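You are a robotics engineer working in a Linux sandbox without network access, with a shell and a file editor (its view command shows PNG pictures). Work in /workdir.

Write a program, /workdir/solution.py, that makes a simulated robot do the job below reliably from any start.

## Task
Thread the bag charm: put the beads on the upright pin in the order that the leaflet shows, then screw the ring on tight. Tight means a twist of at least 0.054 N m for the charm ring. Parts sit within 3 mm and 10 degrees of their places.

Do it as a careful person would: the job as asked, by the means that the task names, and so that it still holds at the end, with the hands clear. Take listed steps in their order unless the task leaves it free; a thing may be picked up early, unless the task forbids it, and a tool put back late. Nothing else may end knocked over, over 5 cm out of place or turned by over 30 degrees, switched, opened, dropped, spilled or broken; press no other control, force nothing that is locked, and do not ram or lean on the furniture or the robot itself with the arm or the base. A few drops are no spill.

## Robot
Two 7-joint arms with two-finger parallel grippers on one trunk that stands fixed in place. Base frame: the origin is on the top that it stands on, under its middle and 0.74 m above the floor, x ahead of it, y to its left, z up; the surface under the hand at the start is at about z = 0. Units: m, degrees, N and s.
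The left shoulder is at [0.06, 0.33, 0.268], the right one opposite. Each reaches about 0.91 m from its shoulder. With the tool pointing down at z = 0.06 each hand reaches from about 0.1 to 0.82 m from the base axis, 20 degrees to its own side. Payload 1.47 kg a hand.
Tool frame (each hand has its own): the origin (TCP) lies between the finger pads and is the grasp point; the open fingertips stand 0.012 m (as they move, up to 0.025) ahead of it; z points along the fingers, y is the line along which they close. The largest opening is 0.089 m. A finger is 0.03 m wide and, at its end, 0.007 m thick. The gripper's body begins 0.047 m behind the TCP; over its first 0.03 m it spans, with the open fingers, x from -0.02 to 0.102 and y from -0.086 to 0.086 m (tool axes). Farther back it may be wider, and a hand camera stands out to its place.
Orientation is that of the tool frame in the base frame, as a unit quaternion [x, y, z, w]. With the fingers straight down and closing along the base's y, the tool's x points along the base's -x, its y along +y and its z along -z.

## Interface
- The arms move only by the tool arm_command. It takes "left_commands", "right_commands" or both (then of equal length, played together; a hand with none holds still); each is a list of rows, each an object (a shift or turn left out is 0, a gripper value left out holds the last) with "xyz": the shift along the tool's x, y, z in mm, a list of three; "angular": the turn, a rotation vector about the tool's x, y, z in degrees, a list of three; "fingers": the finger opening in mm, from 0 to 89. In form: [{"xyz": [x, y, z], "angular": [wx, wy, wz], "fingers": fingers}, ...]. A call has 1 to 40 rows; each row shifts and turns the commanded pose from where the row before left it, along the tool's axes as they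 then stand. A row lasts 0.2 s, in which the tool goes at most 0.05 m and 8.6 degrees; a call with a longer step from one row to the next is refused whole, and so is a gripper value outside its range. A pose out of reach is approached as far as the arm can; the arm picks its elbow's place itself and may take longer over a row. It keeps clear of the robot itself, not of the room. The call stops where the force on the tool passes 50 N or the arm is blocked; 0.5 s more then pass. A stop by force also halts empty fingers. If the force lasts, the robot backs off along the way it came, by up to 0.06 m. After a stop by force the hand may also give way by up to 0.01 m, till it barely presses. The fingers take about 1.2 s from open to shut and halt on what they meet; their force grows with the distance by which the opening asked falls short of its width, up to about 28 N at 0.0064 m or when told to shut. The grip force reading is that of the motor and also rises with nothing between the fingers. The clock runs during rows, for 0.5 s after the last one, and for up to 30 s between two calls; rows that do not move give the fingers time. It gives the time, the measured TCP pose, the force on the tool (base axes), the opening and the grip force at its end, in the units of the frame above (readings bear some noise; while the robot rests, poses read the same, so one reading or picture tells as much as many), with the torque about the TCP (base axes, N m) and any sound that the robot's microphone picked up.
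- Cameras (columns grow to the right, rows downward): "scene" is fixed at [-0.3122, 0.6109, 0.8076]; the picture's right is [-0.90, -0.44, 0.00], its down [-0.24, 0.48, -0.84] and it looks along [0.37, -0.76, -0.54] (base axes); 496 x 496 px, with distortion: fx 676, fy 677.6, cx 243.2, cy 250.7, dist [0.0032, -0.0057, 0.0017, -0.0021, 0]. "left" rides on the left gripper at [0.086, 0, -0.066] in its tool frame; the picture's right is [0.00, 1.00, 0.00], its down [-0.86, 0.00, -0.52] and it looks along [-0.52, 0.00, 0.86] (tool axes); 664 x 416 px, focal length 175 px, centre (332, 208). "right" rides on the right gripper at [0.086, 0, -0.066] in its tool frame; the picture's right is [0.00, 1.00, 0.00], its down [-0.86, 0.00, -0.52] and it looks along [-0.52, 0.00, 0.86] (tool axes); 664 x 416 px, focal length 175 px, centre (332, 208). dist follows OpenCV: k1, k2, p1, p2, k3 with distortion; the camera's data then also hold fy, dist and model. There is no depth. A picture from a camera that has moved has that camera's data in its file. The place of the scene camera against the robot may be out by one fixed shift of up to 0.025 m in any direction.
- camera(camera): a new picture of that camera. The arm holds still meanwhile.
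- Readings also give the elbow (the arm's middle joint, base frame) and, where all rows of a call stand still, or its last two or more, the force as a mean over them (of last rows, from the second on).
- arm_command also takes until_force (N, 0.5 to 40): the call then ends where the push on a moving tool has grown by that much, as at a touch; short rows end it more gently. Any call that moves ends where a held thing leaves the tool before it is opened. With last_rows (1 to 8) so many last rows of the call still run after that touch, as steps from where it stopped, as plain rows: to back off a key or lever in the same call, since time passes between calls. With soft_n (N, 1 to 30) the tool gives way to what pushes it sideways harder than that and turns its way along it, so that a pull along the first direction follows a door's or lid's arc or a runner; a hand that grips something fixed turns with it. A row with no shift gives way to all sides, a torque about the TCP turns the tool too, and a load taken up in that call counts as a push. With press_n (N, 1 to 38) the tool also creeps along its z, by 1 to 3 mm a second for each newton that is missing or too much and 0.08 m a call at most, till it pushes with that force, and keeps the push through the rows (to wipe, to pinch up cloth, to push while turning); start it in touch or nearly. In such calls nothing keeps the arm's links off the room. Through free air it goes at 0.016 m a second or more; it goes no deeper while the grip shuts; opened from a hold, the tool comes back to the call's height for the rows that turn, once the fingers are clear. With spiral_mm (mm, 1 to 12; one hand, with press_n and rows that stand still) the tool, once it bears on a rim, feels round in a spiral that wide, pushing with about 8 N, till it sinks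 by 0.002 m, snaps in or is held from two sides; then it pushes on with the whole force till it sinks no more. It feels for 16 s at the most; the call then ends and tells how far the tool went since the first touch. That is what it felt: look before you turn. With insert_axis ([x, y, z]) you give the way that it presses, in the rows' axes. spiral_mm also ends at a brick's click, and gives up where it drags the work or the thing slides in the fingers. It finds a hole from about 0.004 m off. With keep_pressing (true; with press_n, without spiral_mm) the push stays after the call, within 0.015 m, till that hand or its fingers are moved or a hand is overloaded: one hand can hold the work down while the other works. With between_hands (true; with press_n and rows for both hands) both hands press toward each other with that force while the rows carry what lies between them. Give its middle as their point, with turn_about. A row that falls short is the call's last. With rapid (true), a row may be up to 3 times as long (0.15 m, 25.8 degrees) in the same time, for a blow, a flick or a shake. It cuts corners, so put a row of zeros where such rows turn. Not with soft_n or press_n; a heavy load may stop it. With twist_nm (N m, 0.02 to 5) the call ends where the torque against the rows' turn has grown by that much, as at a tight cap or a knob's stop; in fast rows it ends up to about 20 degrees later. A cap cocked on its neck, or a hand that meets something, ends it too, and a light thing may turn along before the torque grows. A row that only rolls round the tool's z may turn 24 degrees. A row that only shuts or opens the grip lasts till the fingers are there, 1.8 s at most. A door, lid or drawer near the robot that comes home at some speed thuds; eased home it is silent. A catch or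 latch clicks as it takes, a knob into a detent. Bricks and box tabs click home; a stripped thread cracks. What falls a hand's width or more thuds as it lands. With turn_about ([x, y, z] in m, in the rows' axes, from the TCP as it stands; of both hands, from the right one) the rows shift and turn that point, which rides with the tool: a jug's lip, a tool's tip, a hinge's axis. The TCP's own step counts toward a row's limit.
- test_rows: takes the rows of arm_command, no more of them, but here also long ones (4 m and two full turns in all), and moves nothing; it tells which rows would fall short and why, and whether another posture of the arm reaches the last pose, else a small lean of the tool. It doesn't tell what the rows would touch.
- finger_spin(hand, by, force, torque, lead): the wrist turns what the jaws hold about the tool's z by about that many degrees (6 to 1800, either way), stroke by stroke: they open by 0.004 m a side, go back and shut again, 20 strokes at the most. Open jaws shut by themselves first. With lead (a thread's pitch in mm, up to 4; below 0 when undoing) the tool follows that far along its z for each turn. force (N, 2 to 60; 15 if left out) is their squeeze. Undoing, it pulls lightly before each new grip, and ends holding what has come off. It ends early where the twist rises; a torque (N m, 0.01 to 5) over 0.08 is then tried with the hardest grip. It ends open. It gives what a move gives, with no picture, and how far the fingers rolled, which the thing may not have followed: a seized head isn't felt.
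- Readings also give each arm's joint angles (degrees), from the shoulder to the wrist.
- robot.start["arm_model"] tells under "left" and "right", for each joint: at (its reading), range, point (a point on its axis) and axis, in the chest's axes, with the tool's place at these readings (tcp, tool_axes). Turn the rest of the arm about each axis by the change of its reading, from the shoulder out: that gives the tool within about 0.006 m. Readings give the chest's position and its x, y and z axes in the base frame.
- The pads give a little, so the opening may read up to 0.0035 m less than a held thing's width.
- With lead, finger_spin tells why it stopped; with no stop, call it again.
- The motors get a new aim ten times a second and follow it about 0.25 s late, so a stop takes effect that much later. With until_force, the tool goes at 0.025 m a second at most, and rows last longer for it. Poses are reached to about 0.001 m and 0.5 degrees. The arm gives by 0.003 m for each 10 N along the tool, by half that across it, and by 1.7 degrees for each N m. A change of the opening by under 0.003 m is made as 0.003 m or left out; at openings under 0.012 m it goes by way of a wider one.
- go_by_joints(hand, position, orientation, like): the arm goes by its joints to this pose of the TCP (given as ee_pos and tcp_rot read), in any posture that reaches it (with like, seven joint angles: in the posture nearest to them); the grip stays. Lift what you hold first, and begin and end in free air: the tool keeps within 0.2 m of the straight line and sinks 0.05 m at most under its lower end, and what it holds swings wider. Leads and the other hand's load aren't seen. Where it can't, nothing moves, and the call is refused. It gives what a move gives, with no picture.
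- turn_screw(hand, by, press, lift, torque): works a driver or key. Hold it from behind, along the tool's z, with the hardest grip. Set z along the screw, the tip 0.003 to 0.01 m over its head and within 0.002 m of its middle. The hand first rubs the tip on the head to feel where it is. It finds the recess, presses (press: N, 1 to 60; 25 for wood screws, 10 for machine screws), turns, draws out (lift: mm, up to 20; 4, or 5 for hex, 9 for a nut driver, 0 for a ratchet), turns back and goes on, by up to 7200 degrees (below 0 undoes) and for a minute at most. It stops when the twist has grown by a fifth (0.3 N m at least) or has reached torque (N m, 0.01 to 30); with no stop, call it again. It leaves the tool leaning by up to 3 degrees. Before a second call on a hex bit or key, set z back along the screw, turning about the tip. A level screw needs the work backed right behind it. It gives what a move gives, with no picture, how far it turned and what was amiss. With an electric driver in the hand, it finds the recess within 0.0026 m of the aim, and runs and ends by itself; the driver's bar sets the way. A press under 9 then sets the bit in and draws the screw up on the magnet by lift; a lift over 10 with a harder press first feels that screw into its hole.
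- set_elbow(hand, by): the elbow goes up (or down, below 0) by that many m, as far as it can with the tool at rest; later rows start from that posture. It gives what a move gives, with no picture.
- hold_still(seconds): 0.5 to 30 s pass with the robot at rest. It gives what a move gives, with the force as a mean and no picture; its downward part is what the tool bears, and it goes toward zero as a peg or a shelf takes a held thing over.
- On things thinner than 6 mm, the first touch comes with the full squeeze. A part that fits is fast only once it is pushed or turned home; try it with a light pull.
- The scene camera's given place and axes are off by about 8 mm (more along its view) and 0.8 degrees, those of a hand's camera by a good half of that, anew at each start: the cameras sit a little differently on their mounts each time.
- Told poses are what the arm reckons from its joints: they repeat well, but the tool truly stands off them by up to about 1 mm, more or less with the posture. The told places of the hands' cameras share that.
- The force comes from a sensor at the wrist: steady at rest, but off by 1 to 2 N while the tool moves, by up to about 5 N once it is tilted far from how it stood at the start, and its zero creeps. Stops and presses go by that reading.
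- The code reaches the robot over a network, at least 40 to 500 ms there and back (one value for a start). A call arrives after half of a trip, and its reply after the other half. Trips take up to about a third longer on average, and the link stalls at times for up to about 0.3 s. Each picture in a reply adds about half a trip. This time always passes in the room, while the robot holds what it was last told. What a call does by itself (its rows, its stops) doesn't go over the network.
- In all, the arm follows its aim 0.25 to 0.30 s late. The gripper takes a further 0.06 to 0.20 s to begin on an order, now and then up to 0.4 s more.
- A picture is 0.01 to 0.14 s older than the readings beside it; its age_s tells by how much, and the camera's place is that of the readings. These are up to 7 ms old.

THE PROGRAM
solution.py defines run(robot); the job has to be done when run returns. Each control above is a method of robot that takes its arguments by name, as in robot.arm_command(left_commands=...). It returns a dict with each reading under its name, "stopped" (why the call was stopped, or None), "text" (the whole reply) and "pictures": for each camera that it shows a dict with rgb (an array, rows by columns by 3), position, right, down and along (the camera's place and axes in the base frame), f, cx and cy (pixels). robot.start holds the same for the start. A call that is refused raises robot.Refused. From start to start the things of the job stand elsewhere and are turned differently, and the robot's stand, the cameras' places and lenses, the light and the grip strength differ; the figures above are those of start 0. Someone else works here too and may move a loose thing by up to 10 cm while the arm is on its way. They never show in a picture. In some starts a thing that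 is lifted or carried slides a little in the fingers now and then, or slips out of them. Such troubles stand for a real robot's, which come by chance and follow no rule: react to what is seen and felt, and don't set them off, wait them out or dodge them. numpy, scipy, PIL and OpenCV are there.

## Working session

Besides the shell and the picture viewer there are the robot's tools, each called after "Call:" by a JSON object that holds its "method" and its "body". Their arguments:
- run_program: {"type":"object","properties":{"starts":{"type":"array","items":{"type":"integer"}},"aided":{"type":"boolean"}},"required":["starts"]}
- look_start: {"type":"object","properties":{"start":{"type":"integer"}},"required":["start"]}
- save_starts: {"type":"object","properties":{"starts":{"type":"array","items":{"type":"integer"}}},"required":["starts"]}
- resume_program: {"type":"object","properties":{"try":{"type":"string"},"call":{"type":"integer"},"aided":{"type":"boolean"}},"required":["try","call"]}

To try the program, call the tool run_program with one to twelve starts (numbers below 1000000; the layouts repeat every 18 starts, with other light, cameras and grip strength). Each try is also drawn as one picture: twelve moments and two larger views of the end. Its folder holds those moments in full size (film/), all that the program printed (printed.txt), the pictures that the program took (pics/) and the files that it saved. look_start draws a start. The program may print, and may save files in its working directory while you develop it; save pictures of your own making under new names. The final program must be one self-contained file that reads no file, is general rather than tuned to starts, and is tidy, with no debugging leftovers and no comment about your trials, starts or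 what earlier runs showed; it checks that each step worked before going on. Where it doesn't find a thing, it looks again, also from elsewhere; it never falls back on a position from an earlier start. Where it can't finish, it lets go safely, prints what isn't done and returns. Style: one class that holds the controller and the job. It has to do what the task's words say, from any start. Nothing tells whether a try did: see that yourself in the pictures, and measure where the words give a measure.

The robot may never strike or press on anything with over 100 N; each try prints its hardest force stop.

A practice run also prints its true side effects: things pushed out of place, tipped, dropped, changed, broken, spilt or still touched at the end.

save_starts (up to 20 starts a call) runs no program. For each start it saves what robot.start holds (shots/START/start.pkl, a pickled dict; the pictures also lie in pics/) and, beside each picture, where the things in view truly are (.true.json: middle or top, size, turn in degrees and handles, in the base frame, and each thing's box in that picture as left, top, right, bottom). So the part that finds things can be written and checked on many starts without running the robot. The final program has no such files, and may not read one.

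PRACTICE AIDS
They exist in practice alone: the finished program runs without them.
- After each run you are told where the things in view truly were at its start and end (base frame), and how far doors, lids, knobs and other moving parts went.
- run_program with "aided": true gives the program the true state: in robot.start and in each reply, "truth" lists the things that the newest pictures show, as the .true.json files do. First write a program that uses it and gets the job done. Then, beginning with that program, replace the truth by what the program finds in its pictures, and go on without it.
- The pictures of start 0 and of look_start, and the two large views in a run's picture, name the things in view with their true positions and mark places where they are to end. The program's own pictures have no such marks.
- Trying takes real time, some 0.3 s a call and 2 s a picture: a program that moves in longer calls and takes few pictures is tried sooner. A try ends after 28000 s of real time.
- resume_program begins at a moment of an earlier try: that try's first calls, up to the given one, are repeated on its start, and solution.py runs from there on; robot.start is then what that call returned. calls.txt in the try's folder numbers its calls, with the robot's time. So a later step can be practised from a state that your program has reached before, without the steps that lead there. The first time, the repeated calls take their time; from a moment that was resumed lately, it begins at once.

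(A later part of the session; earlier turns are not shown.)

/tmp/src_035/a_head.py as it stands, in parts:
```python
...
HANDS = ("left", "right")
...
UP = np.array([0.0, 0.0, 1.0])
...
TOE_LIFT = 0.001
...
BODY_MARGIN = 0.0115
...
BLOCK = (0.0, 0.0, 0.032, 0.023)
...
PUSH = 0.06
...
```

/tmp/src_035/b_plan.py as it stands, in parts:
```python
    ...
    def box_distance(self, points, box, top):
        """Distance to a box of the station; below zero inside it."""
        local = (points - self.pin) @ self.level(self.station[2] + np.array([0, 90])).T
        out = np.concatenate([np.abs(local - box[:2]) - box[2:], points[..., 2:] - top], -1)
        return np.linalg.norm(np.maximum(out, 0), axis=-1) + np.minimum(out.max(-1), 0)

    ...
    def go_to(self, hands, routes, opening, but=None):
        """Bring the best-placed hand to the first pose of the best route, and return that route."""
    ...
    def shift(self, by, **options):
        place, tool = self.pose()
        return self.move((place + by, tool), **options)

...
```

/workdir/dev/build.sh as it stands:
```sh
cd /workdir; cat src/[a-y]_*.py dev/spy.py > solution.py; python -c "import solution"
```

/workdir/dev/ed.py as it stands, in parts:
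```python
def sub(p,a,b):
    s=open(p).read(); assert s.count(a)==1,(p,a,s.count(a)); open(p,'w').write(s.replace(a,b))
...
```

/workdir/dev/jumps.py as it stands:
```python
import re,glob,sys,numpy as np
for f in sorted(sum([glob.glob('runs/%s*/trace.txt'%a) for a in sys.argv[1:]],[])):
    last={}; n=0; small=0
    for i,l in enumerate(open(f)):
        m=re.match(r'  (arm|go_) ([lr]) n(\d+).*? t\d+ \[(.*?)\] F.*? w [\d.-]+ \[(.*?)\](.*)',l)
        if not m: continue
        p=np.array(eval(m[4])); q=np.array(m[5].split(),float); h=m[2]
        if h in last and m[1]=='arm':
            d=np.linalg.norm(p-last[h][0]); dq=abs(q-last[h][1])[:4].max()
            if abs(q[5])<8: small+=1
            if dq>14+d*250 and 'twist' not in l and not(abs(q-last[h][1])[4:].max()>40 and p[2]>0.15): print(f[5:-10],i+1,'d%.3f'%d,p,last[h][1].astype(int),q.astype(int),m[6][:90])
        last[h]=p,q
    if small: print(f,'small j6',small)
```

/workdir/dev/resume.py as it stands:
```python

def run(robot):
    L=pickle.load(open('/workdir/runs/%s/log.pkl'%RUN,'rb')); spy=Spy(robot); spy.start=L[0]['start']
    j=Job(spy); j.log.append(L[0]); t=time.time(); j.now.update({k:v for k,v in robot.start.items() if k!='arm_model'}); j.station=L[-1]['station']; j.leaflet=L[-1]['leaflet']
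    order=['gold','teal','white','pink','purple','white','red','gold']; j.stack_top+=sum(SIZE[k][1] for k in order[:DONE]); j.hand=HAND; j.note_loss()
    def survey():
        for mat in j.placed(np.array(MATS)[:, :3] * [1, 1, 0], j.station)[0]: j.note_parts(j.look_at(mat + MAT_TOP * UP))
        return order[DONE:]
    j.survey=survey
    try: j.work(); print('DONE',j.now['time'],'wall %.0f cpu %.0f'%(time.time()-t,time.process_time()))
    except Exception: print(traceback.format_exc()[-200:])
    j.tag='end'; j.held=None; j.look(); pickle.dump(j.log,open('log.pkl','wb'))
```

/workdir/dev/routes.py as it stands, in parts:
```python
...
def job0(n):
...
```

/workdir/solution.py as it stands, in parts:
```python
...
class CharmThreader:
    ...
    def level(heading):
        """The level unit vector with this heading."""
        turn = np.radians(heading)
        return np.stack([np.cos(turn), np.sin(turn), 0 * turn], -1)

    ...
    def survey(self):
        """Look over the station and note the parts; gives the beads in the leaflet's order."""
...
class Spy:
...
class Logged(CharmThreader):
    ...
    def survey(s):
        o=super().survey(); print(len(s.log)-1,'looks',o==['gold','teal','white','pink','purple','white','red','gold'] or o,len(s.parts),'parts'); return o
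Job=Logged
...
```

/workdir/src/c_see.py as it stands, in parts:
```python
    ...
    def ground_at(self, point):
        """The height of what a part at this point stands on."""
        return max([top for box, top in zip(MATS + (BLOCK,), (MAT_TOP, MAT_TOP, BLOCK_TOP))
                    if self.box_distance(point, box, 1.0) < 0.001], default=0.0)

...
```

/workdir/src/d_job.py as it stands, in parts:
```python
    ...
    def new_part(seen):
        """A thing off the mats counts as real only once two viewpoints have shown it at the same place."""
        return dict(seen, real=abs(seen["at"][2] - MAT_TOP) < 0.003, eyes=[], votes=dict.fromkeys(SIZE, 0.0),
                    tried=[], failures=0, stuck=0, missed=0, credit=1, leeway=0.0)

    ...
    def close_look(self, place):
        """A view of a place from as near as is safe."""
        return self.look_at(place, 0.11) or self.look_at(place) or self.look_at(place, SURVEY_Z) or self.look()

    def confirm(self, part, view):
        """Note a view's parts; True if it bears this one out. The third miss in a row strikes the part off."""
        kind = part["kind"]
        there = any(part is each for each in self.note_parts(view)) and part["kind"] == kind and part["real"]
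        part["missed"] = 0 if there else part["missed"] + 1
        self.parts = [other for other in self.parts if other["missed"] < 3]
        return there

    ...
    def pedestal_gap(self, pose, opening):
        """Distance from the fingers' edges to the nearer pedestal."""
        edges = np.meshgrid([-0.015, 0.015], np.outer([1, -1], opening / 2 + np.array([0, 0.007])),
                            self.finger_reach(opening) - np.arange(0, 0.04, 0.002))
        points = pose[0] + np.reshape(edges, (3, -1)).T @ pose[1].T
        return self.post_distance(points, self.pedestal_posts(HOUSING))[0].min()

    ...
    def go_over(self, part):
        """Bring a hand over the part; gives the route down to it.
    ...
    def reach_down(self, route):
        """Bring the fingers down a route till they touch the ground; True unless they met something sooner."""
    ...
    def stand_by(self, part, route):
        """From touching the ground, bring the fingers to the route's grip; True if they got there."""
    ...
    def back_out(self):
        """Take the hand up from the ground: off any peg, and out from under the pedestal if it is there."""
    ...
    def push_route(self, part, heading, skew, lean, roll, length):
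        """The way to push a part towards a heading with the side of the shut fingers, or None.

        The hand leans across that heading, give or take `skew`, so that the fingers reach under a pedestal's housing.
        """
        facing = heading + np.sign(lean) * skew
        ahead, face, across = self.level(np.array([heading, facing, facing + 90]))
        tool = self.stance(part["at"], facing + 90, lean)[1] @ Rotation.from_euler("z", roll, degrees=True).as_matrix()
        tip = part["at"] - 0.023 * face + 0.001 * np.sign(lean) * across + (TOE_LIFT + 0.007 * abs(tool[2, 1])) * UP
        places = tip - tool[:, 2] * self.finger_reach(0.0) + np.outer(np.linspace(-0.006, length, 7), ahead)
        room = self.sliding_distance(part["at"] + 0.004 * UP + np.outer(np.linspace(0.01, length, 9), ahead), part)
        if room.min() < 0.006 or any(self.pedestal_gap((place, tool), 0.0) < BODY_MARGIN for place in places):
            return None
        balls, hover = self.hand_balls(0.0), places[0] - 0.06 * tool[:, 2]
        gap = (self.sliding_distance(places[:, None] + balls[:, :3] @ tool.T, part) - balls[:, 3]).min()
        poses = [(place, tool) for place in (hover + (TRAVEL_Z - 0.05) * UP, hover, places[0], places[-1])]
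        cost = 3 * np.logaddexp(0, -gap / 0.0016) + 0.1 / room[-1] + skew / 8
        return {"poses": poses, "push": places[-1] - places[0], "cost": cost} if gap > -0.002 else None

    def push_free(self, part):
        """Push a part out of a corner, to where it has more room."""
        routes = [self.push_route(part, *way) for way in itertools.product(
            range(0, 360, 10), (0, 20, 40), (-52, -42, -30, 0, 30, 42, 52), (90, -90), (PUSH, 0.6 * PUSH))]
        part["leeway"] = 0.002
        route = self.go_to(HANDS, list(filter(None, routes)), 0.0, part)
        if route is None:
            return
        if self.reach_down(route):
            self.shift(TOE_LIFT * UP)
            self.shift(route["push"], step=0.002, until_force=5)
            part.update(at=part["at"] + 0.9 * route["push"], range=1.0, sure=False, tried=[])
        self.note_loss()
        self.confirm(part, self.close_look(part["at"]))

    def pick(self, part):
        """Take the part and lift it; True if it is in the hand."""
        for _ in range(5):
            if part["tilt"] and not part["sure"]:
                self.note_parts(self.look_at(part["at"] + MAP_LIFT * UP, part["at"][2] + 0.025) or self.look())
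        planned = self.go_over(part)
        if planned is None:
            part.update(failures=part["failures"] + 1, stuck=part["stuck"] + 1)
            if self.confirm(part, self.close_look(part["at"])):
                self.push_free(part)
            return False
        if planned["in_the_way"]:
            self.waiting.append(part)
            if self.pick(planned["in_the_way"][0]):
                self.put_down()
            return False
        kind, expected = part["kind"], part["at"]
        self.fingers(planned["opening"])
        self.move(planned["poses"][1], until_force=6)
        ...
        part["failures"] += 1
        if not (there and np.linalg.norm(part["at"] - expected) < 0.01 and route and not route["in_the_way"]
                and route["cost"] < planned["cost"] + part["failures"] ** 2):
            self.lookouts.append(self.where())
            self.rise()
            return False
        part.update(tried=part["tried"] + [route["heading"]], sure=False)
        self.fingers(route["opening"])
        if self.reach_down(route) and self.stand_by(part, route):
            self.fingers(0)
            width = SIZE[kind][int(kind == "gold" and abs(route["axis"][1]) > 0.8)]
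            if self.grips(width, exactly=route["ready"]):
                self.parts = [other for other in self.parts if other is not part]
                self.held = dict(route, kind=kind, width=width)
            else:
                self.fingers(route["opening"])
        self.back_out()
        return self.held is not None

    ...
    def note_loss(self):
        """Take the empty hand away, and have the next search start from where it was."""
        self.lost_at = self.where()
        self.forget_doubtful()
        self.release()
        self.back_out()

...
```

View /tmp/c1.png

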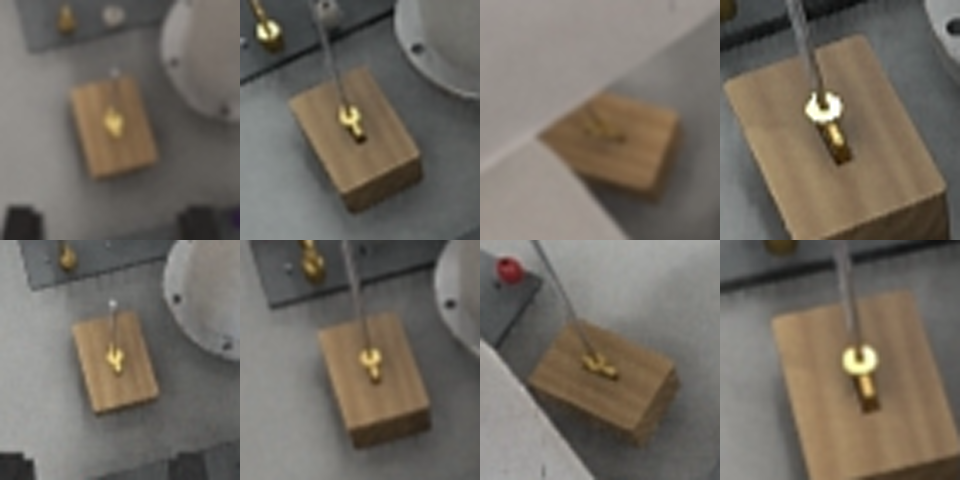

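```bash
cd /workdir; python - <<'E'
exec(open('dev/ed.py').read())
sub(D,'''        if self.reach_down(route):
            self.shift(TOE_LIFT * UP)
            self.shift(route["push"], step=0.002, until_force=5)
            part.update(at=part["at"] + 0.9 * route["push"], range=1.0, sure=False, tried=[])
        self.note_loss()
''','''        if self.reach_down(route) and self.stand_by(part, route):
            if self.shift(route["push"], step=0.002, until_force=5):
                part.update(at=part["at"] + 0.9 * route["push"], range=1.0, sure=False, tried=[])
        self.back_out()
        self.note_loss()
''')
E
sed -n '/def push_free/,/def pick(/p' src/d_job.py; cat runs/026_start9/printed.txt | cut -c1-420; grep -n "SLIP" -A7 runs/026_start9/trace.txt | cut -c1-110 | tail -9; grep "CHOSE" runs/026_start9/trace.txt | tail -1
```

```text
    def push_free(self, part):
        """Push a part out of a corner, to where it has more room."""
        routes = [self.push_route(part, *way) for way in itertools.product(
            range(0, 360, 10), (0, 20, 40), (-52, -42, -30, 0, 30, 42, 52), (90, -90), (PUSH, 0.6 * PUSH))]
        part["leeway"] = 0.002
        route = self.go_to(HANDS, list(filter(None, routes)), 0.0, part)
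        if route is None:
            return
        if self.reach_down(route) and self.stand_by(part, route):
            if self.shift(route["push"], step=0.002, until_force=5):
                part.update(at=part["at"] + 0.9 * route["push"], range=1.0, sure=False, tried=[])
        self.back_out()
        self.note_loss()
        self.confirm(part, self.close_look(part["at"]))

    def pick(self, part):
3 looks True 11 parts
gold l 1 ; [no teal m2 t0/0] [SLIP teal thread/swing w0.0] [search teal 1] [no teal m2 t90/90] [no teal TRIED m1 t90/90 x3] [no teal TRIED m0 t90/90] [no teal TRIED m0 t90/90] [search teal 3] [no teal TRIED m0 t90/90] [no teal TRIED m0 t90/90] [no teal m4 t90/90] [no teal TRIED m4 t90/90] [no teal TRIED m0 t90/90] [search teal 3] [no teal TRIED m0 t90/90] [no teal TRIED m1 t90/90] [no teal TRIED m0 t90/90] [no teal T
    try: j.work(); print('DONE',j.now['time'],'wall %.0f cpu %.0f'%(time.time()-t,time.process_time()))
         ~~~~~~^^
  File "solution.py", line 1489, in work
    self.put_on(self.needed[0])
    ~~~~~~~~~~~^^^^^^^^^^^^^^^^
  File "solution.py", line 1483, in put_on
    raise RuntimeError(f"the {kind} part could not be put on the pin")
RuntimeError: the teal part could not be put on the pin

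134:SLIP
135-  arm r n1 26.0 t154 [0.2175, -0.4002, 0.2499] F [0.2, 0.2, -0.5] Tz 0.02 w 0.026 [  2 -37 -16 144 -10 101
136-MEET False
137-  arm r n1 26.0 t154 [0.2175, -0.4002, 0.2499] F [0.2, 0.0, -0.4] Tz 0.01 w 0.026 [  2 -37 -16 144 -10 101
138-  arm r n7  t157 [0.2173, -0.4001, 0.2808] F [0.0, 0.1, -0.4] Tz 0.0 w 0.026 [  2 -38 -15 139  -9 106 -23]
139-  arm r n5  t158 [0.2362, -0.4028, 0.315] F [0.2, 0.1, -0.8] Tz 0.01 w 0.026 [  3 -33 -14 131  -8 110 -24]
140-== teal
141- plans left [(0.81, [62, 12, 13, 119, 62, 18, -81], 2)]
 CHOSE [ 0.1568 -0.3377  0.    ] 90.0 -37.836039309598505 {'teal': 185.5}
```

```bash
cd /workdir/dev; export OMP_NUM_THREADS=1 OPENBLAS_NUM_THREADS=1; cat > pocket.py <<'E'
exec(open('/workdir/dev/routes.py').read().split("if __name__")[0])
def at(xy):
    j=job0(9); j.parts=[p for p in j.parts if p['kind'] in('black','yellow','ring','red')]; j.stack_top=0.08
    p=np.array([*xy,0]); 
    if j.box_distance(p,BLOCK,1)<0.007 or np.hypot(p[0]-0.06,p[1]+0.33)<0.07 or j.ground_at(p)>0: return '     .     '
    part=j.new_part(dict(kind='teal',at=p,tilt=90,yaw=xy[0]*7777%360,range=0.2,sure=True)); j.parts.append(part)
    g=j.go_over(part)
    R=[j.push_route(part,*way) for way in itertools.product(range(0, 360, 10), (0, 20, 40), (-52, -42, -30, 0, 30, 42, 52), (90, -90), (PUSH, 0.6 * PUSH))]
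    part['leeway']=0.002
    r=j.go_to(HANDS,list(filter(None,R)),0.0,part)
    return '%5s/%-5s'%('%.0f'%g['cost'] if g else '-','%.0f'%r['cost'] if r else '-')
X=[0.122,0.132,0.144,0.156,0.17,0.19]; Y=[-0.22,-0.235,-0.25,-0.265,-0.28,-0.3,-0.315,-0.33,-0.345,-0.361]
o=Pool(2).map(at,[(x,y) for y in Y for x in X],1); print('      ',' '.join('%11.3f'%x for x in X))
for i,y in enumerate(Y): print('%.3f'%y,' '.join(o[i*len(X):(i+1)*len(X)]))
E
time python pocket.py
```

```text
             0.122       0.132       0.144       0.156       0.170       0.190
-0.220    16/5        15/7        15/11       15/11       15/11       15/11   
-0.235    11/3        14/3        15/3        15/3        14/3        15/4    
-0.250    10/6        14/5         -/4        14/4         -/4         -/5    
-0.265    14/11        -/13        -/-          .           .           .     
-0.280     -/-         -/-         -/-          .           .           .     
-0.300      .          -/-         -/-          .           .           .     
-0.315      .          -/-         -/-          .           .           .     
-0.330      .          -/-         -/-         -/-         -/-         -/-    
-0.345      .          -/-         -/-         -/-         -/-        17/-    
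-0.361      .          -/-         -/-         -/-         -/-         -/-    
real	6m22.030s
user	12m10.615s
sys	0m1.370s
```

```bash
cd /workdir; awk '$2>157 && $2<162' runs/026_start9/calls.txt;  sh dev/build.sh; cat dev/resume.py >> solution.py; echo "RUN,DONE,HAND='026_start9',1,'right'" >> solution.py; sed -i 's/return order\[DONE:\]/j.screw=lambda y:0; j.put_on=lambda k,f=j.put_on: k=="ring" or f(k); return order[DONE:DONE+1]/' solution.py; tail -8 solution.py | cut -c1-160
```

```text
88 158.2 s arm_command
89 160.2 s go_by_joints
    def survey():
        for mat in j.placed(np.array(MATS)[:, :3] * [1, 1, 0], j.station)[0]: j.note_parts(j.look_at(mat + MAT_TOP * UP))
        j.screw=lambda y:0; j.put_on=lambda k,f=j.put_on: k=="ring" or f(k); return order[DONE:DONE+1]
    j.survey=survey
    try: j.work(); print('DONE',j.now['time'],'wall %.0f cpu %.0f'%(time.time()-t,time.process_time()))
    except Exception: print(traceback.format_exc()[-200:])
    j.tag='end'; j.held=None; j.look(); pickle.dump(j.log,open('log.pkl','wb'))
RUN,DONE,HAND='026_start9',1,'right'
```

Call:
{"method": "resume_program", "body": {"try": "026_start9", "call": 88, "aided": true}}

```text
start 9: the program ran to its end; ended at 2623 s after 744 calls; force stops 0; side effects: none; picture: runs/036_start9/film.png
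truly, at the start (base frame, m): gold flat bead middle [0.215, -0.152, 0.01], turned -81.0 degrees; teal round bead middle [0.116, -0.406, 0.013], turned -84.0 degrees; white round bead middle [0.129, -0.157, 0.013], turned -87.0 degrees; pink square bead middle [0.214, -0.445, 0.013], turned -98.0 degrees; purple round bead middle [0.108, -0.2, 0.013], turned -89.0 degrees; white round bead middle [0.15, -0.397, 0.013], turned -88.0 degrees; red round bead middle [0.216, -0.199, 0.013], turned -87.0 degrees; gold flat bead middle [0.094, -0.437, 0.01], turned -89.0 degrees; charm ring middle [0.198, -0.387, 0.022], turned -82.0 degrees; bag charm leaflet middle [0.35, -0.26, 0.133], turned -87.0 degrees; pink gift box right front ear middle [0.047, -0.776, 0.002], turned to -0.0 degrees (shut 90.0, open 0.0); powder compact middle [0.086, -0.62, 0.009], turned -90.0 degrees; pink gift box wall top middle [0.156, -0.743, 0.002], turned to -0.0 degrees (shut 90.0, open 0.0); pink gift box inner wall middle [0.156, -0.713, 0.002], turned to -0.0 degrees (shut 90.0, open 0.0); pink gift box front wall middle [0.156, -0.774, 0.002], turned to -0.0 degrees (shut 90.0, open 0.0); pink gift box right side middle [0.047, -0.868, 0.002], turned to -0.0 degrees (shut 90.0, open 0.0)
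truly, at the end (base frame, m): gold flat bead middle [0.176, -0.29, 0.037], turned -110.0 degrees; teal round bead middle [0.156, -0.337, 0.007], turned -132.0 degrees; white round bead middle [0.129, -0.157, 0.013], turned -87.0 degrees; pink square bead middle [0.218, -0.446, 0.013], turned -88.0 degrees; purple round bead middle [0.108, -0.2, 0.013], turned -89.0 degrees; white round bead middle [0.226, -0.497, 0.008], turned -145.0 degrees; red round bead middle [0.216, -0.199, 0.013], turned -87.0 degrees; gold flat bead middle [0.094, -0.437, 0.01], turned -89.0 degrees; charm ring middle [0.181, -0.404, 0.022], turned -70.0 degrees; charm pin middle [0.176, -0.29, 0.073], turned -90.0 degrees; bag charm leaflet middle [0.351, -0.26, 0.133], turned -86.0 degrees; mascara carton middle [0.206, -0.62, 0.009], turned -87.0 degrees; nail buffer block middle [0.002, 0.12, 0.045], turned -90.0 degrees; powder compact middle [0.086, -0.62, 0.009], turned -90.0 degrees; pink polish bottle middle [0.002, 0.19, 0.035], turned -90.0 degrees; black round bead middle [0.156, -0.19, 0.013], turned -90.0 degrees
truly, parts that move: pink gift box right front ear turns from 90 (shut) to 0 (open) degrees: -0 at the start, -0 to -0 on the way, -0 at the end; pink gift box wall top turns from 90 (shut) to 0 (open) degrees: -0 at the start, -0 to -0 on the way, -0 at the end; pink gift box inner wall turns from 90 (shut) to 0 (open) degrees: -0 at the start, -0 to -0 on the way, -0 at the end; pink gift box front wall turns from 90 (shut) to 0 (open) degrees: -0 at the start, -0 to -0 on the way, -0 at the end; pink gift box right side turns from 90 (shut) to 0 (open) degrees: -0 at the start, -0 to -0 on the way, -0 at the end; pink gift box left front ear turns from 90 (shut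) to 0 (open) degrees: -0 at the start, -0 to -0 on the way, -0 at the end; pink gift box left back ear turns from 90 (shut) to 0 (open) degrees: 0 at the start, 0 to 0 on the way, 0 at the end; pink gift box left side turns from 90 (shut) to 0 (open) degrees: -0 at the start, -0 to -0 on the way, -0 at the end
[push [ 0.1569 -0.3385] [ 0.1569 -0.3385] ] [no teal m1 t0/90] [no teal m2 t90/90] [push [ 0.1566 -0.3377] [ 0.1566 -0.3377] ] [no teal m1 t90/90 x3] [search teal 4] [no teal TRIED m5 t90/90] [push [ 0.157  -0.3376] [ 0.157  -0.3376] ] [no teal m5 t90/90 x3] [no teal TRIED m1 t90/90] [push [ 0.1565 -0.338 ] [ 0.1565 -0.338 ] ] [no teal m1 t90/90 x3] [search teal 4] [push [ 0.1565 -0.338 ] [ 0.1565 -0.338 ] ] [no teal m0 t90/90] [no teal TRIED m4 t90/90] [no teal TRIED m4 t90/90 x2] [no teal TRIED m0 t90/90 x5] [search teal 4] [no teal TRIED m4 t90/90 x3] [no teal m3 t90/90 x3] [push [ 0.1562 -0.337 ] [ 0.1562 -0.337 ] ] [no teal m0 t90/90] [no teal m0 t90/90] [search teal 4] [push [ 0.1562 -0.337 ] [ 0.1562 -0.337 ] ] [no teal m0 t90/90] [no teal m0 t90/90] [no teal m0 t90/90] [push [ 0.1562 -0.337 ] [ 0.1562 -0.337 ] ] [no teal m0 t90/90] [search teal 4] [no teal TRIED m3 t90/90] [no teal m3 t90/90 x4] [push [ 0.1561 -0.3368] [ 0.1561 -0.3368] ] [no teal m0 t90/90] [push [ 0.1561 -0.3368] [ 0.1561 -0.3368] ] [no teal m0 t90/90] [search teal 4] [no teal TRIED m3 t90/90] [no teal m3 t90/90 x5] [push [ 0.1561 -0.3367] [ 0.1561 -0.3367] ] [no teal m0 t90/90] [no teal m0 t90/90] [search teal 4] [push [ 0.1561 -0.3367] [ 0.1561 -0.3367] ] [no teal m0 t90/90] [no teal m0 t90/90] [no teal m0 t90/90] [push [ 0.1561 -0.3367] [ 0.1561 -0.3367] ] [no teal m0 t90/90] [search teal 4] [no teal m0 t90/90] [push [ 0.1561 -0.3367] [ 0.1561 -0.3367] ] [no teal m0 t90/90] [push [ 0.1561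 -0.3367] [ 0.1561 -0.3367] ] [no teal m0 t90/90] [push [ 0.1561 -0.3367] [ 0.1561 -0.3367] ] [no teal m0 t90/90] [search teal 4] [push [ 0.1561 -0.3367] [ 0.1561 -0.3367] ] [no teal m0 t90/90] [push [ 0.1561 -0.3367] [ 0.1561 -0.3367] ] [no teal m0 t90/90] [push [ 0.1561 -0.3367] [ 0.1561 -0.3367] ] [no teal m0 t90/90] [push [ 0.1563 -0.3401] [ 0.1563 -0.3401] ] [no teal m3 t90/90] [search teal 4] [move ring l45 t0/0] [no teal m3 t90/90]                          ~^^^
  File "solution.py", line 1575, in put_on
    raise RuntimeError(f"the {kind} part could not be put on the pin")
RuntimeError: the teal part could not be put on the pin
```

```bash
cd /workdir; python - <<'E'
import re
L=open('runs/036_start9/trace.txt').read().split('\n')
n=0
for i,l in enumerate(L):
    if l.startswith('GO') and 'aside' in l:
        blk=[]
        for m in L[i+1:]:
            if m.startswith('==') or m.startswith('GO'): break
            blk.append(m)
        if any("until_force': 4" in m for m in blk):
            print(l[:130]); k=[j for j,m in enumerate(blk) if "until_force': 4" in m][0]
            for m in blk[k:k+6]:
                if m.startswith('  arm') and ('until' in m or 'n1 0' in m or 'reach' in m): print(re.sub(r"\{'until_force': (\d)\}|the force on the tool|; the commanded.*|Tz \S+","",m)[:250])
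E
```

```text
GO right {'opening': 0.021, 'cost': 29.107, 'heading': -15.861, 'lean': -20.0, 'aside': 0.0, 'ready': 0.0} 16.4s
  arm r n10  t394 [0.1691, -0.3415, 0.0493] F [0.0, -1.4, 0.0]  w 0.0208 [ 143   48 -139  181   33   67  -17] ["right hand out of reach, approached as far as the arm can: row 4 (row 4: the arm would meet the robot's body; short by 0.003 m and 0.0 deg
GO right {'opening': 0.021, 'cost': 32.126, 'heading': 142.977, 'lean': 45.0, 'aside': 0.0, 'ready': 0.0} 10.5s
  arm r n10  t532 [0.1744, -0.3513, 0.0375] F [0.1, 0.1, -0.8]  w 0.0208 [  56  -22  -89  162  -14   65 -155] ["stopped in row 8 (right hand):  changed by as much as was asked
GO right {'opening': 0.021, 'cost': 29.618, 'heading': -19.793, 'lean': -20.0, 'aside': 0.0, 'ready': 0.0} 13.5s
  arm r n10  t750 [0.1696, -0.3422, 0.0506] F [0.4, 0.0, -0.1]  w 0.0208 [ 141   49 -139  180   34   68  -16] ["right hand out of reach, approached as far as the arm can: row 3 (row 3: the arm would meet the robot's body; short by 0.003 m and 0.0 deg
GO right {'opening': 0.021, 'cost': 34.676, 'heading': 144.204, 'lean': 45.0, 'aside': 0.0, 'ready': 0.0} 9.2s
  arm r n10  t837 [0.1754, -0.3503, 0.039] F [0.0, -0.4, -0.6]  w 0.0208 [  57  -27  -90  162  -19   67 -151] ["stopped in row 7 (right hand):  changed by as much as was asked
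GO right {'opening': 0.021, 'cost': 38.328, 'heading': 145.264, 'lean': 45.0, 'aside': 0.0, 'ready': 0.0} 8.5s
  arm r n11  t956 [0.1764, -0.35, 0.0389] F [0.2, -1.0, -0.6]  w 0.0208 [  57  -19  -87  162  -11   65 -158] ["stopped in row 7 (right hand):  changed by as much as was asked
GO right {'opening': 0.021, 'cost': 34.904, 'heading': -16.306, 'lean': -20.0, 'aside': 0.0, 'ready': 0.0} 12.7s
  arm r n10  t1088 [0.1697, -0.3414, 0.0482] F [0.9, -1.3, 2.7]  w 0.0208 [ 143   47 -139  180   33   66  -17] ["right hand out of reach, approached as far as the arm can: row 5 (row 5: the arm would meet the robot's body; short by 0.003 m and 0.0 de
GO right {'opening': 0.021, 'cost': 38.65, 'heading': -17.475, 'lean': -20.0, 'aside': 0.0, 'ready': 0.0} 11.0s
  arm r n10  t1500 [0.169, -0.3424, 0.0482] F [0.1, -1.6, 0.7]  w 0.0208 [ 142   47 -140  180   33   66  -16] ["right hand out of reach, approached as far as the arm can: row 5 (row 5: the arm would meet the robot's body; short by 0.003 m and 0.0 deg
GO right {'opening': 0.021, 'cost': 42.773, 'heading': -16.091, 'lean': -20.0, 'aside': 0.0, 'ready': 0.0} 11.0s
  arm r n11  t1771 [0.17, -0.3418, 0.049] F [0.5, -1.5, 0.5]  w 0.0208 [ 142   48 -138  180   34   67  -17] ["stopped in row 5 (right hand):  changed by as much as was asked
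GO right {'opening': 0.026, 'cost': 5.238, 'heading': 105.0, 'lean': 45.0, 'aside': 0.0, 'ready': 1.0} 1.4s
  arm r n10  t2593 [0.1988, -0.3932, 0.0349] F [-0.1, -0.2, -0.5]  w 0.026 [  40  -24  -97  160   -6   60 -148] 
  arm r n14  t2594 [0.199, -0.3933, 0.0344] F [0.0, -0.5, 0.3]  w 0.026 [  40  -24  -97  160   -7   60 -148] ["stopped in row 2 (right hand):  changed by as much as was asked
  arm r n1 0 t2597 [0.2001, -0.3935, 0.0354] F [0.3, -0.4, 0.3]  w 0.014 [  38  -24  -95  161   -6   60 -147] 
```

```bash
cd /workdir/dev; export OMP_NUM_THREADS=1 OPENBLAS_NUM_THREADS=1; cat > pocket.py <<'E'
exec(open('/workdir/dev/routes.py').read().split("if __name__")[0])
def at(xy):
    j=job0(int(sys.argv[1])); j.parts=[p for p in j.parts if p['kind'] in('black','yellow')]; j.stack_top=0.08
    p=np.array([*xy,0]); 
    if j.box_distance(p,BLOCK,1)<0.007 or np.hypot(p[0]-0.06,p[1]+0.33)<0.07 or j.ground_at(p)>0: return ' '*9+'.'+' '*19
    part=j.new_part(dict(kind='teal',at=p,tilt=0,yaw=0,range=0.2,sure=True)); j.parts.append(part); part['stuck']=1
    g=j.go_over(part); gh=j.hand[0]
    R=[]
    for way in itertools.product(range(0, 360, 10), (0, 20, 40), (-52, -42, -30, 0, 30, 42, 52), (90, -90), (PUSH, 0.6 * PUSH,0.02)):
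        r=j.push_route(part,*way)
        if r: R.append(dict(r,d=way))
    part['leeway']=0.002
    r=j.go_to(HANDS,R,0.0,part)
    return '%13s|%-15s'%('%.0f%s h%d l%d'%(g['cost'],gh,g['heading'],g['lean']) if g else '-','%.0f h%d s%d %dmm'%(r['cost'],r['d'][0],r['d'][1],r['d'][4]*1000) if r else '-')
X=[0.14,0.156,0.175,0.195,0.22]; Y=[-0.25,-0.31,-0.331,-0.345,-0.361]
o=Pool(2).map(at,[(x,y) for y in Y for x in X],1); print('      ',' '.join('%-29.3f'%x for x in X))
for i,y in enumerate(Y): print('%.3f'%y,' '.join(o[i*len(X):(i+1)*len(X)]))
E
time python pocket.py 9; python pocket.py 0
```

```text
       0.140                         0.156                         0.175                         0.195                         0.220                        
-0.250  9l h100 l-12|4 h180 s0 20mm   9l h100 l-12|4 h180 s0 36mm   11l h90 l-12|4 h180 s0 60mm    9l h80 l-12|6 h350 s0 36mm    2l h285 l45|8 h350 s0 20mm 
-0.310             -|-                        .                             .                             .                      9l h220 l10|10 h110 s0 20mm
-0.331             -|-                           -|13 h220 s40 20mm   17r h90 l66|10 h350 s40 36mm  10r h110 l45|5 h20 s0 36mm      2r h80 l45|6 h30 s0 20mm  
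-0.345             -|16 h230 s40 20mm   9r h140 l45|6 h200 s0 20mm    3r h100 l45|6 h200 s0 20mm     1r h95 l45|4 h10 s0 20mm      1r h80 l45|6 h10 s0 20mm  
-0.361  17r h150 l45|-                13r h130 l45|13 h180 s0 20mm    2r h90 l45|-                  2r h90 l45|13 h180 s0 20mm    2r h90 l45|9 h0 s0 20mm   
       0.140                         0.156                         0.175                         0.195                         0.220                        
-0.250  9l h100 l-12|4 h180 s0 20mm   9l h100 l-12|4 h180 s0 36mm   11l h90 l-12|4 h180 s0 60mm    9l h250 l66|3 h350 s0 60mm    1l h220 l45|2 h340 s0 36mm 
-0.310             -|-                        .                             .                             .                       7l h20 l-6|2 h60 s0 60mm  
-0.331             -|-                           -|13 h220 s40 20mm   17r h90 l66|8 h0 s40 60mm     9r h110 l66|3 h20 s0 60mm     1r h140 l45|2 h20 s0 36mm  
-0.345             -|16 h230 s40 20mm   3r h165 l45|6 h200 s0 20mm    3r h100 l45|5 h190 s0 20mm     1r h95 l45|2 h10 s0 60mm     0l h230 l45|2 h10 s0 36mm  
-0.361  17r h150 l45|-                 9r h160 l45|13 h180 s0 20mm    2r h90 l45|13 h180 s0 20mm    2r h90 l45|5 h0 s0 60mm       2r h90 l45|5 h0 s0 36mm   
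real	2m2.573s
user	3m59.562s
sys	0m0.655s
```

```bash
cd /workdir; python - <<'E'
exec(open('dev/ed.py').read())
sub(D,'''        if room.min() < 0.006 or any(self.pedestal_gap((place, tool), 0.0) < BODY_MARGIN for place in places):
            return None
''','''        if (room.min() < 0.006 or room[-1] < 0.015
                or any(self.pedestal_gap((place, tool), 0.0) < BODY_MARGIN for place in places)):
            return None
''')
sub(D,'''        self.back_out()
        return self.held is not None
''','''        self.back_out()
        if not self.held and len(part["tried"]) % 3 == 0:
            self.push_free(part)
        return self.held is not None
''')
sub(D,'''            if self.confirm(part, self.close_look(part["at"])):
                self.push_free(part)
''','''            self.push_free(part)
''')
sub(D,'''        """Push a part out of a corner, to where it has more room."""
''','''        """Push a part out of a corner, to where it has more room."""
        if not self.confirm(part, self.close_look(part["at"])):
            return
''')
E
sed -n '1,/def develop/p' src/c_see.py; sed -n '/def pin_offset/,$p' src/c_see.py | tail -14
```

```text
    # ------------------------------------------------------------------ pictures

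    @staticmethod
    def pixels(view, points):
        """Where the points show in a view: column and row."""
        seen = (points - view["position"]) @ view["axes"]
        return view["f"] * seen[..., :2] / np.maximum(seen[..., 2:], 1e-3) + [view["cx"] - 0.5, view["cy"] - 0.5]

    @staticmethod
    def rays(view, pixels):
        """The directions in which a view's pixels look."""
        slopes = (pixels - [view["cx"] - 0.5, view["cy"] - 0.5]) / view["f"]
        return slopes @ view["axes"].T[:2] + view["axes"][:, 2]

    @staticmethod
    def sample(image, pixels):
        return ndimage.map_coordinates(image, [pixels[..., 1], pixels[..., 0]], order=1, cval=np.nan)

    def beside(self, image, ends, offsets, count=8):
        """Samples along lines between pixels, one array for each offset to the lines' left."""
        first, run = ends[..., :1, :], np.diff(ends, axis=-2)
        left = run[..., ::-1] * [1, -1] / (np.linalg.norm(run, axis=-1, keepdims=True) + 1e-9)
        line = first + run * (np.arange(count)[:, None] + 0.5) / count
        return np.array([self.sample(image, line + offset * left) for offset in offsets])

    def contrast(self, image, ends, gaps, full):
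        """How much brighter the image is left of each line than right of it, from -1 to 1."""
        step = self.beside(image, ends, gaps) - self.beside(image, ends, np.negative(gaps))
        return np.nan_to_num(np.tanh(step / full)).mean((0, -1))

    def fit(self, score, guesses, spread, rounds=14):
        """The best numbers near the guesses and their score, by a random search that narrows."""
        best = np.atleast_2d(guesses)
        for narrowing in 0.72 ** np.arange(rounds):
            noise = narrowing * np.multiply(spread, self.random.normal(size=(240, len(spread))))
            tries = np.vstack([best, best[self.random.integers(len(best), size=240)] + noise])
            scores = score(tries)
            best = tries[np.argsort(-scores)[:8]]
        return best[0], scores.max()

    def calibrate(self, hand):
        """Find how the hand's camera sits on its mount, from the outline of the fingertips."""
        picture, (place, tool) = self.robot.start["pictures"][hand], self.pose(hand)
        opening = self.now[hand + "_grip_width"]
        edges = np.array([[(-15.4, 0, -30), (-15.4, 0, -3)], [(-13, 0, 0), (11, 0, 0)],
                          [(14, 2.5, 0), (14, 6.5, 0)], [(14, 7.5, -1), (14, 7.5, -15)]]) / 1000
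        edges += [0, opening / 2, self.finger_reach(opening)]
        edges = np.vstack([edges, edges[:, ::-1] * [1, -1, 1]])
        position = (picture["position"] - place) @ tool
        axes = tool.T @ np.column_stack([picture[name] for name in ("right", "down", "along")])
        grey = ndimage.gaussian_filter(picture["rgb"].mean(2), 0.7)

        def score(errors):
            rolled = Rotation.from_rotvec(errors[:, 3:] * axes[:, 2]).as_matrix() @ axes
            view = dict(picture, position=position + errors[:, None, None, :3], axes=rolled[:, None])
            return self.contrast(grey, self.pixels(view, edges), (1, 1.5, 5), 80).mean(1)

        error, _ = self.fit(score, np.zeros(4), (0.005, 0.005, 0.006, 0.01), 18)
        roll = Rotation.from_rotvec(error[3] * axes[:, 2]).as_matrix()
        self.mount[hand] = position + error[:3], roll @ axes

    def develop(self, picture, camera):
        columns = np.arange(-30, 31)
        reach = 45 if self.stack_top > PIN_TOP - 0.035 else 14
        likeness = -np.sum([edges[:, 80 + columns - k] * edges[:, 80 + columns + k] for k in range(2, reach)], 0)
        likeness = likeness.mean((0, 2)) * np.exp(-(columns / 45) ** 2)
        return across, columns[likeness.argmax()] * STRIP_STEP, likeness.max()

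    def held_likeness(self, view, aheads):
        """How well the edges between the fingers suit the held part, for each of these steps ahead of the toe."""
        kind, (forward, left) = self.held["kind"], self.level(self.heading() + np.array([0, 90]))
        aside, ahead = STRIP_STEP * np.mgrid[-28:29, -110:111][..., None]
        edges = self.slopes(view, self.where() + MAP_LIFT * UP + ahead * forward + aside * left)
        rim = np.sqrt(SIZE[kind][0] ** 2 / 4 - (kind not in SQUARE) * aside[:, :1] ** 2) / STRIP_STEP
        return -np.mean([edges[:, 110 + aheads - k] * edges[:, 110 + aheads + k] * np.exp(-((k - rim) / 6) ** 2)
                         for k in range(8, 50)], axis=(0, 1, 3))
```

```bash
cd /workdir; cat > dev/e15.py <<'E'

def run(robot):
    j=Job(Spy(robot)); j.log.append(dict(tag='START',start=dict(robot.start)))
    j.needed=j.survey()+['ring']; j.stack_top=0.09
    j.confirm=lambda *a:True; j.close_look=lambda p:None
    for az in (105,60,90,120,75,135,-120,-105,50,100,112):
        p=np.array([0.06,-0.33,0])+0.0708*j.level(az)
        part=j.new_part(dict(kind='teal',at=p,tilt=60,yaw=0,range=0.2,sure=True)); j.parts.append(part); part['real']=True
        print(az,end=' '); j.push_free(part); j.parts=[q for q in j.parts if q is not part]
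E
sh dev/build.sh; cat dev/e15.py >> solution.py
```

```text
(no output)
```

Call:
{"method": "run_program", "body": {"starts": [44,9], "aided": true}}

```text
start 44: the program ran to its end; ended at 502 s after 167 calls; force stops 0; side effects: none; picture: runs/037_start44/film.png
truly, at the start (base frame, m): gold flat bead middle [0.217, -0.146, 0.01], turned -84.0 degrees; teal round bead middle [0.109, -0.402, 0.013], turned -103.0 degrees; white round bead middle [0.122, -0.137, 0.013], turned -111.0 degrees; pink square bead middle [0.217, -0.453, 0.013], turned -98.0 degrees; purple round bead middle [0.113, -0.185, 0.013], turned -105.0 degrees; white round bead middle [0.153, -0.408, 0.013], turned -81.0 degrees; red round bead middle [0.186, -0.159, 0.013], turned -92.0 degrees; gold flat bead middle [0.117, -0.438, 0.01], turned -86.0 degrees; charm ring middle [0.202, -0.404, 0.022], turned -93.0 degrees; pink gift box right front ear middle [0.047, -0.776, 0.002], turned to -0.0 degrees (shut 90.0, open 0.0); powder compact middle [0.086, -0.62, 0.009], turned -90.0 degrees; pink gift box wall top middle [0.156, -0.743, 0.002], turned to -0.0 degrees (shut 90.0, open 0.0); pink gift box inner wall middle [0.156, -0.713, 0.002], turned to -0.0 degrees (shut 90.0, open 0.0); pink gift box front wall middle [0.156, -0.774, 0.002], turned to -0.0 degrees (shut 90.0, open 0.0); bag charm leaflet middle [0.445, -0.269, 0.133], turned -93.0 degrees; pink gift box right side middle [0.047, -0.868, 0.002], turned to -0.0 degrees (shut 90.0, open 0.0)
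truly, at the end (base frame, m): gold flat bead middle [0.217, -0.146, 0.01], turned -84.0 degrees; teal round bead middle [0.109, -0.402, 0.013], turned -103.0 degrees; white round bead middle [0.122, -0.137, 0.013], turned -111.0 degrees; pink square bead middle [0.217, -0.453, 0.013], turned -98.0 degrees; purple round bead middle [0.106, -0.172, 0.013], turned -104.0 degrees; white round bead middle [0.153, -0.408, 0.013], turned -81.0 degrees; red round bead middle [0.186, -0.159, 0.013], turned -92.0 degrees; gold flat bead middle [0.117, -0.438, 0.01], turned -86.0 degrees; charm ring middle [0.202, -0.404, 0.022], turned -93.0 degrees; black round bead middle [0.156, -0.19, 0.013], turned -90.0 degrees; charm pin middle [0.176, -0.29, 0.073], turned -90.0 degrees; yellow square bead middle [0.156, -0.44, 0.013], turned -90.0 degrees
truly, parts that move: pink gift box right front ear turns from 90 (shut) to 0 (open) degrees: -0 at the start, -0 to -0 on the way, -0 at the end; pink gift box wall top turns from 90 (shut) to 0 (open) degrees: -0 at the start, -0 to -0 on the way, -0 at the end; pink gift box inner wall turns from 90 (shut) to 0 (open) degrees: -0 at the start, -0 to -0 on the way, -0 at the end; pink gift box front wall turns from 90 (shut) to 0 (open) degrees: -0 at the start, -0 to -0 on the way, -0 at the end; pink gift box right side turns from 90 (shut) to 0 (open) degrees: -0 at the start, -0 to -0 on the way, -0 at the end; pink gift box left front ear turns from 90 (shut) to 0 (open) degrees: -0 at the start, -0 to -0 on the way, -0 at the end
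3 looks True 11 parts
105 [push [ 0.0417 -0.2616] [ 0.0417 -0.2616] ] 60 [push [ 0.0954 -0.2687] [ 0.0954 -0.2687] ] 90 [push [ 0.06   -0.2592] [ 0.06   -0.2592] ] 120 [push [ 0.0246 -0.2687] [-0.0268 -0.2984] ] 75 [push [ 0.0783 -0.2616] [ 0.0225 -0.2413] ] 135 [push [ 0.0099 -0.2799] [ 0.0099 -0.2799] ] -120 [push [ 0.0246 -0.3913] [ 0.0246 -0.3913] ] -105 [push [ 0.0417 -0.3984] [ 0.0417 -0.3984] ] 50 [push [ 0.1055 -0.2758] [ 0.0812 -0.2468] ] 100 [push [ 0.0477 -0.2603] [-0.0108 -0.2706] ] 112 [push [ 0.0335 -0.2644] [ 0.0335 -0.2644] ]

start 9: the program ran to its end; ended at 499 s after 194 calls; force stops 0; side effects: none; picture: runs/037_start9/film.png
truly, at the start (base frame, m): gold flat bead middle [0.215, -0.152, 0.01], turned -81.0 degrees; teal round bead middle [0.116, -0.406, 0.013], turned -84.0 degrees; white round bead middle [0.129, -0.157, 0.013], turned -87.0 degrees; pink square bead middle [0.214, -0.445, 0.013], turned -98.0 degrees; purple round bead middle [0.108, -0.2, 0.013], turned -89.0 degrees; white round bead middle [0.15, -0.397, 0.013], turned -88.0 degrees; red round bead middle [0.216, -0.199, 0.013], turned -87.0 degrees; gold flat bead middle [0.094, -0.437, 0.01], turned -89.0 degrees; charm ring middle [0.198, -0.387, 0.022], turned -82.0 degrees; bag charm leaflet middle [0.35, -0.26, 0.133], turned -87.0 degrees; pink gift box right front ear middle [0.047, -0.776, 0.002], turned to -0.0 degrees (shut 90.0, open 0.0); powder compact middle [0.086, -0.62, 0.009], turned -90.0 degrees; pink gift box wall top middle [0.156, -0.743, 0.002], turned to -0.0 degrees (shut 90.0, open 0.0); pink gift box inner wall middle [0.156, -0.713, 0.002], turned to -0.0 degrees (shut 90.0, open 0.0); pink gift box front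 wall middle [0.156, -0.774, 0.002], turned to -0.0 degrees (shut 90.0, open 0.0); pink gift box right side middle [0.047, -0.868, 0.002], turned to -0.0 degrees (shut 90.0, open 0.0)
truly, at the end (base frame, m): gold flat bead middle [0.215, -0.152, 0.01], turned -81.0 degrees; teal round bead middle [0.116, -0.406, 0.013], turned -84.0 degrees; white round bead middle [0.129, -0.157, 0.013], turned -87.0 degrees; pink square bead middle [0.214, -0.445, 0.013], turned -98.0 degrees; purple round bead middle [0.108, -0.2, 0.013], turned -89.0 degrees; white round bead middle [0.15, -0.397, 0.013], turned -88.0 degrees; red round bead middle [0.216, -0.199, 0.013], turned -87.0 degrees; gold flat bead middle [0.094, -0.437, 0.01], turned -89.0 degrees; charm ring middle [0.198, -0.387, 0.022], turned -82.0 degrees; black round bead middle [0.156, -0.19, 0.013], turned -90.0 degrees; charm pin middle [0.176, -0.29, 0.073], turned -90.0 degrees; nail buffer block middle [0.002, 0.12, 0.045], turned -90.0 degrees; yellow square bead middle [0.156, -0.44, 0.013], turned -90.0 degrees; bag charm leaflet middle [0.35, -0.26, 0.133], turned -87.0 degrees
truly, parts that move: pink gift box right front ear turns from 90 (shut) to 0 (open) degrees: -0 at the start, -0 to -0 on the way, -0 at the end; pink gift box wall top turns from 90 (shut) to 0 (open) degrees: -0 at the start, -0 to -0 on the way, -0 at the end; pink gift box inner wall turns from 90 (shut) to 0 (open) degrees: -0 at the start, -0 to -0 on the way, -0 at the end; pink gift box front wall turns from 90 (shut) to 0 (open) degrees: -0 at the start, -0 to -0 on the way, -0 at the end; pink gift box right side turns from 90 (shut) to 0 (open) degrees: -0 at the start, -0 to -0 on the way, -0 at the end; pink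 gift box left front ear turns from 90 (shut) to 0 (open) degrees: -0 at the start, -0 to -0 on the way, -0 at the end
3 looks True 11 parts
105 [push [ 0.0417 -0.2616] [-0.0141 -0.2819] ] 60 [push [ 0.0954 -0.2687] [ 0.0954 -0.2687] ] 90 [push [ 0.06   -0.2592] [ 0.0228 -0.2526] ] 120 [push [ 0.0246 -0.2687] [ 0.0246 -0.2687] ] 75 [push [ 0.0783 -0.2616] [ 0.0783 -0.2616] ] 135 [push [ 0.0099 -0.2799] [ 0.0099 -0.2799] ] -120 [push [ 0.0246 -0.3913] [-0.0312 -0.371 ] ] -105 [push [ 0.0417 -0.3984] [-0.0168 -0.3881] ] 50 [push [ 0.1055 -0.2758] [ 0.1055 -0.2758] ] 100 [push [ 0.0477 -0.2603] [-0.0108 -0.2706] ] 112 [push [ 0.0335 -0.2644] [ 0.0335 -0.2644] ]
```

```bash
cd /workdir; cat > dev/pushes.py <<'E'
import re,sys
for r in sys.argv[1:]:
    T=open('runs/%s/trace.txt'%r).read().split('PUSH\n')[1:]
    for az,t in zip((105,60,90,120,75,135,-120,-105,50,100,112),T):
        L=t.split('\n'); print(az,[l[:30] for l in L if l.startswith('GO')],'pushed' if "force': 5" in t else '', len(L))
        for m in L:
            if ('[\'' in m or '["' in m or 'REFUSED' in m) and not ("force': 3" in m and 'changed by' in m): print(re.sub(r"'until_force': |the force on the tool|; the commanded.*|Tz \S+|approached as far as the arm can","",m)[:235])
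E
python dev/pushes.py 037_start44 037_start9; python dev/jumps.py 037
```

```text
105 ["GO right {'cost': 6.498} 11.5s"] pushed 25
60 ["GO right {'cost': 4.348} 5.6s"]  21
90 ["GO right {'cost': 6.408} 4.2s"] pushed 18
  arm r n34 {5} t164 [0.0956, -0.2365, 0.0217] F [-0.4, -1.7, 1.8]  w 0.0 [142 -10 -77 166 -12  59 -80] ["stopped in row 33 (right hand):  changed by as much as was asked
120 ["GO right {'cost': 5.911} 11.7s"] pushed 21
75 ["GO right {'cost': 3.797} 8.2s"] pushed 21
  arm r n11 {4} t253 [0.1118, -0.2557, 0.0256] F [-0.6, -2.1, 2.0]  w 0.0 [ 64  -6   0 169  -5  59 -92] ["stopped in row 11 (right hand):  changed by as much as was asked
135 ["GO right {'cost': 5.532} 10.5s"] pushed 22
-120 ['GO right None 20.5s']  6
-105 ['GO right None 16.0s']  6
50 ["GO left {'cost': 12.252} 19.6s"] pushed 19
100 ["GO right {'cost': 8.379} 11.2s"] pushed 26
112 ["GO right {'cost': 5.774} 5.2s"] pushed 19
105 ["GO right {'cost': 6.47} 10.9s"] pushed 22
60 ["GO right {'cost': 4.425} 6.0s"]  22
90 ["GO right {'cost': 5.801} 3.3s"] pushed 20
120 ["GO right {'cost': 5.918} 16.3s"] pushed 22
75 ["GO right {'cost': 3.866} 6.4s"] pushed 21
135 ["GO right {'cost': 3.459} 14.5s"] pushed 22
-120 ["GO right {'cost': 3.444} 4.9s"] pushed 19
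-105 ["GO right {'cost': 3.968} 3.2s"] pushed 18
  arm r n11 {4} t358 [0.068, -0.4215, 0.0209] F [-0.6, 0.3, -0.1]  w 0.0 [-78   8 -16 160   7  64 -91] ["stopped in row 11 (right hand):  changed by as much as was asked
50 ["GO right {'cost': 10.115} 4.6s"]  15
  arm r n11 {4} t396 [0.1397, -0.2475, 0.0453] F [0.8, 0.4, 0.8]  w 0.0 [ 49  -9  17 166  -8  64 -99] ["stopped in row 2 (right hand):  changed by as much as was asked
100 ["GO right {'cost': 8.362} 11.4s"] pushed 23
112 ["GO right {'cost': 5.755} 7.1s"] pushed 22
037_start44 66 d0.004 [ 0.1293 -0.2681  0.0214] [ 41  -6  13 169  -4  59 -94] [127 -92 -98 160 -65 116 -35]  ["stopped in row 8 (right hand): the force on the tool changed by as much as was asked; t
037_start44 129 d0.065 [ 0.0494 -0.2353  0.0268] [ 64  -6   0 169  -4  59 -92] [154 -69 -97 163 -53  89 -32]  
037_start44 186 d0.148 [ 0.1192 -0.1956  0.2082] [  47   28   28  144  -19  -27 -102] [-16  23  91 141 -44   3 -79]  
runs/037_start44/trace.txt small j6 3
037_start9 63 d0.004 [ 0.1288 -0.2688  0.0212] [ 35  -5  18 168  -4  59  86] [131 -34 -91 166 -40  71 116]  ["stopped in row 7 (right hand): the force on the tool changed by as much as was asked; t
037_start9 127 d0.002 [ 0.1107 -0.2575  0.0214] [ 69  -5  -5 169  -5  58 -91] [141 -49 -94 165 -49  81 -53]  ["stopped in row 6 (right hand): the force on the tool changed by as much as was asked; t
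```

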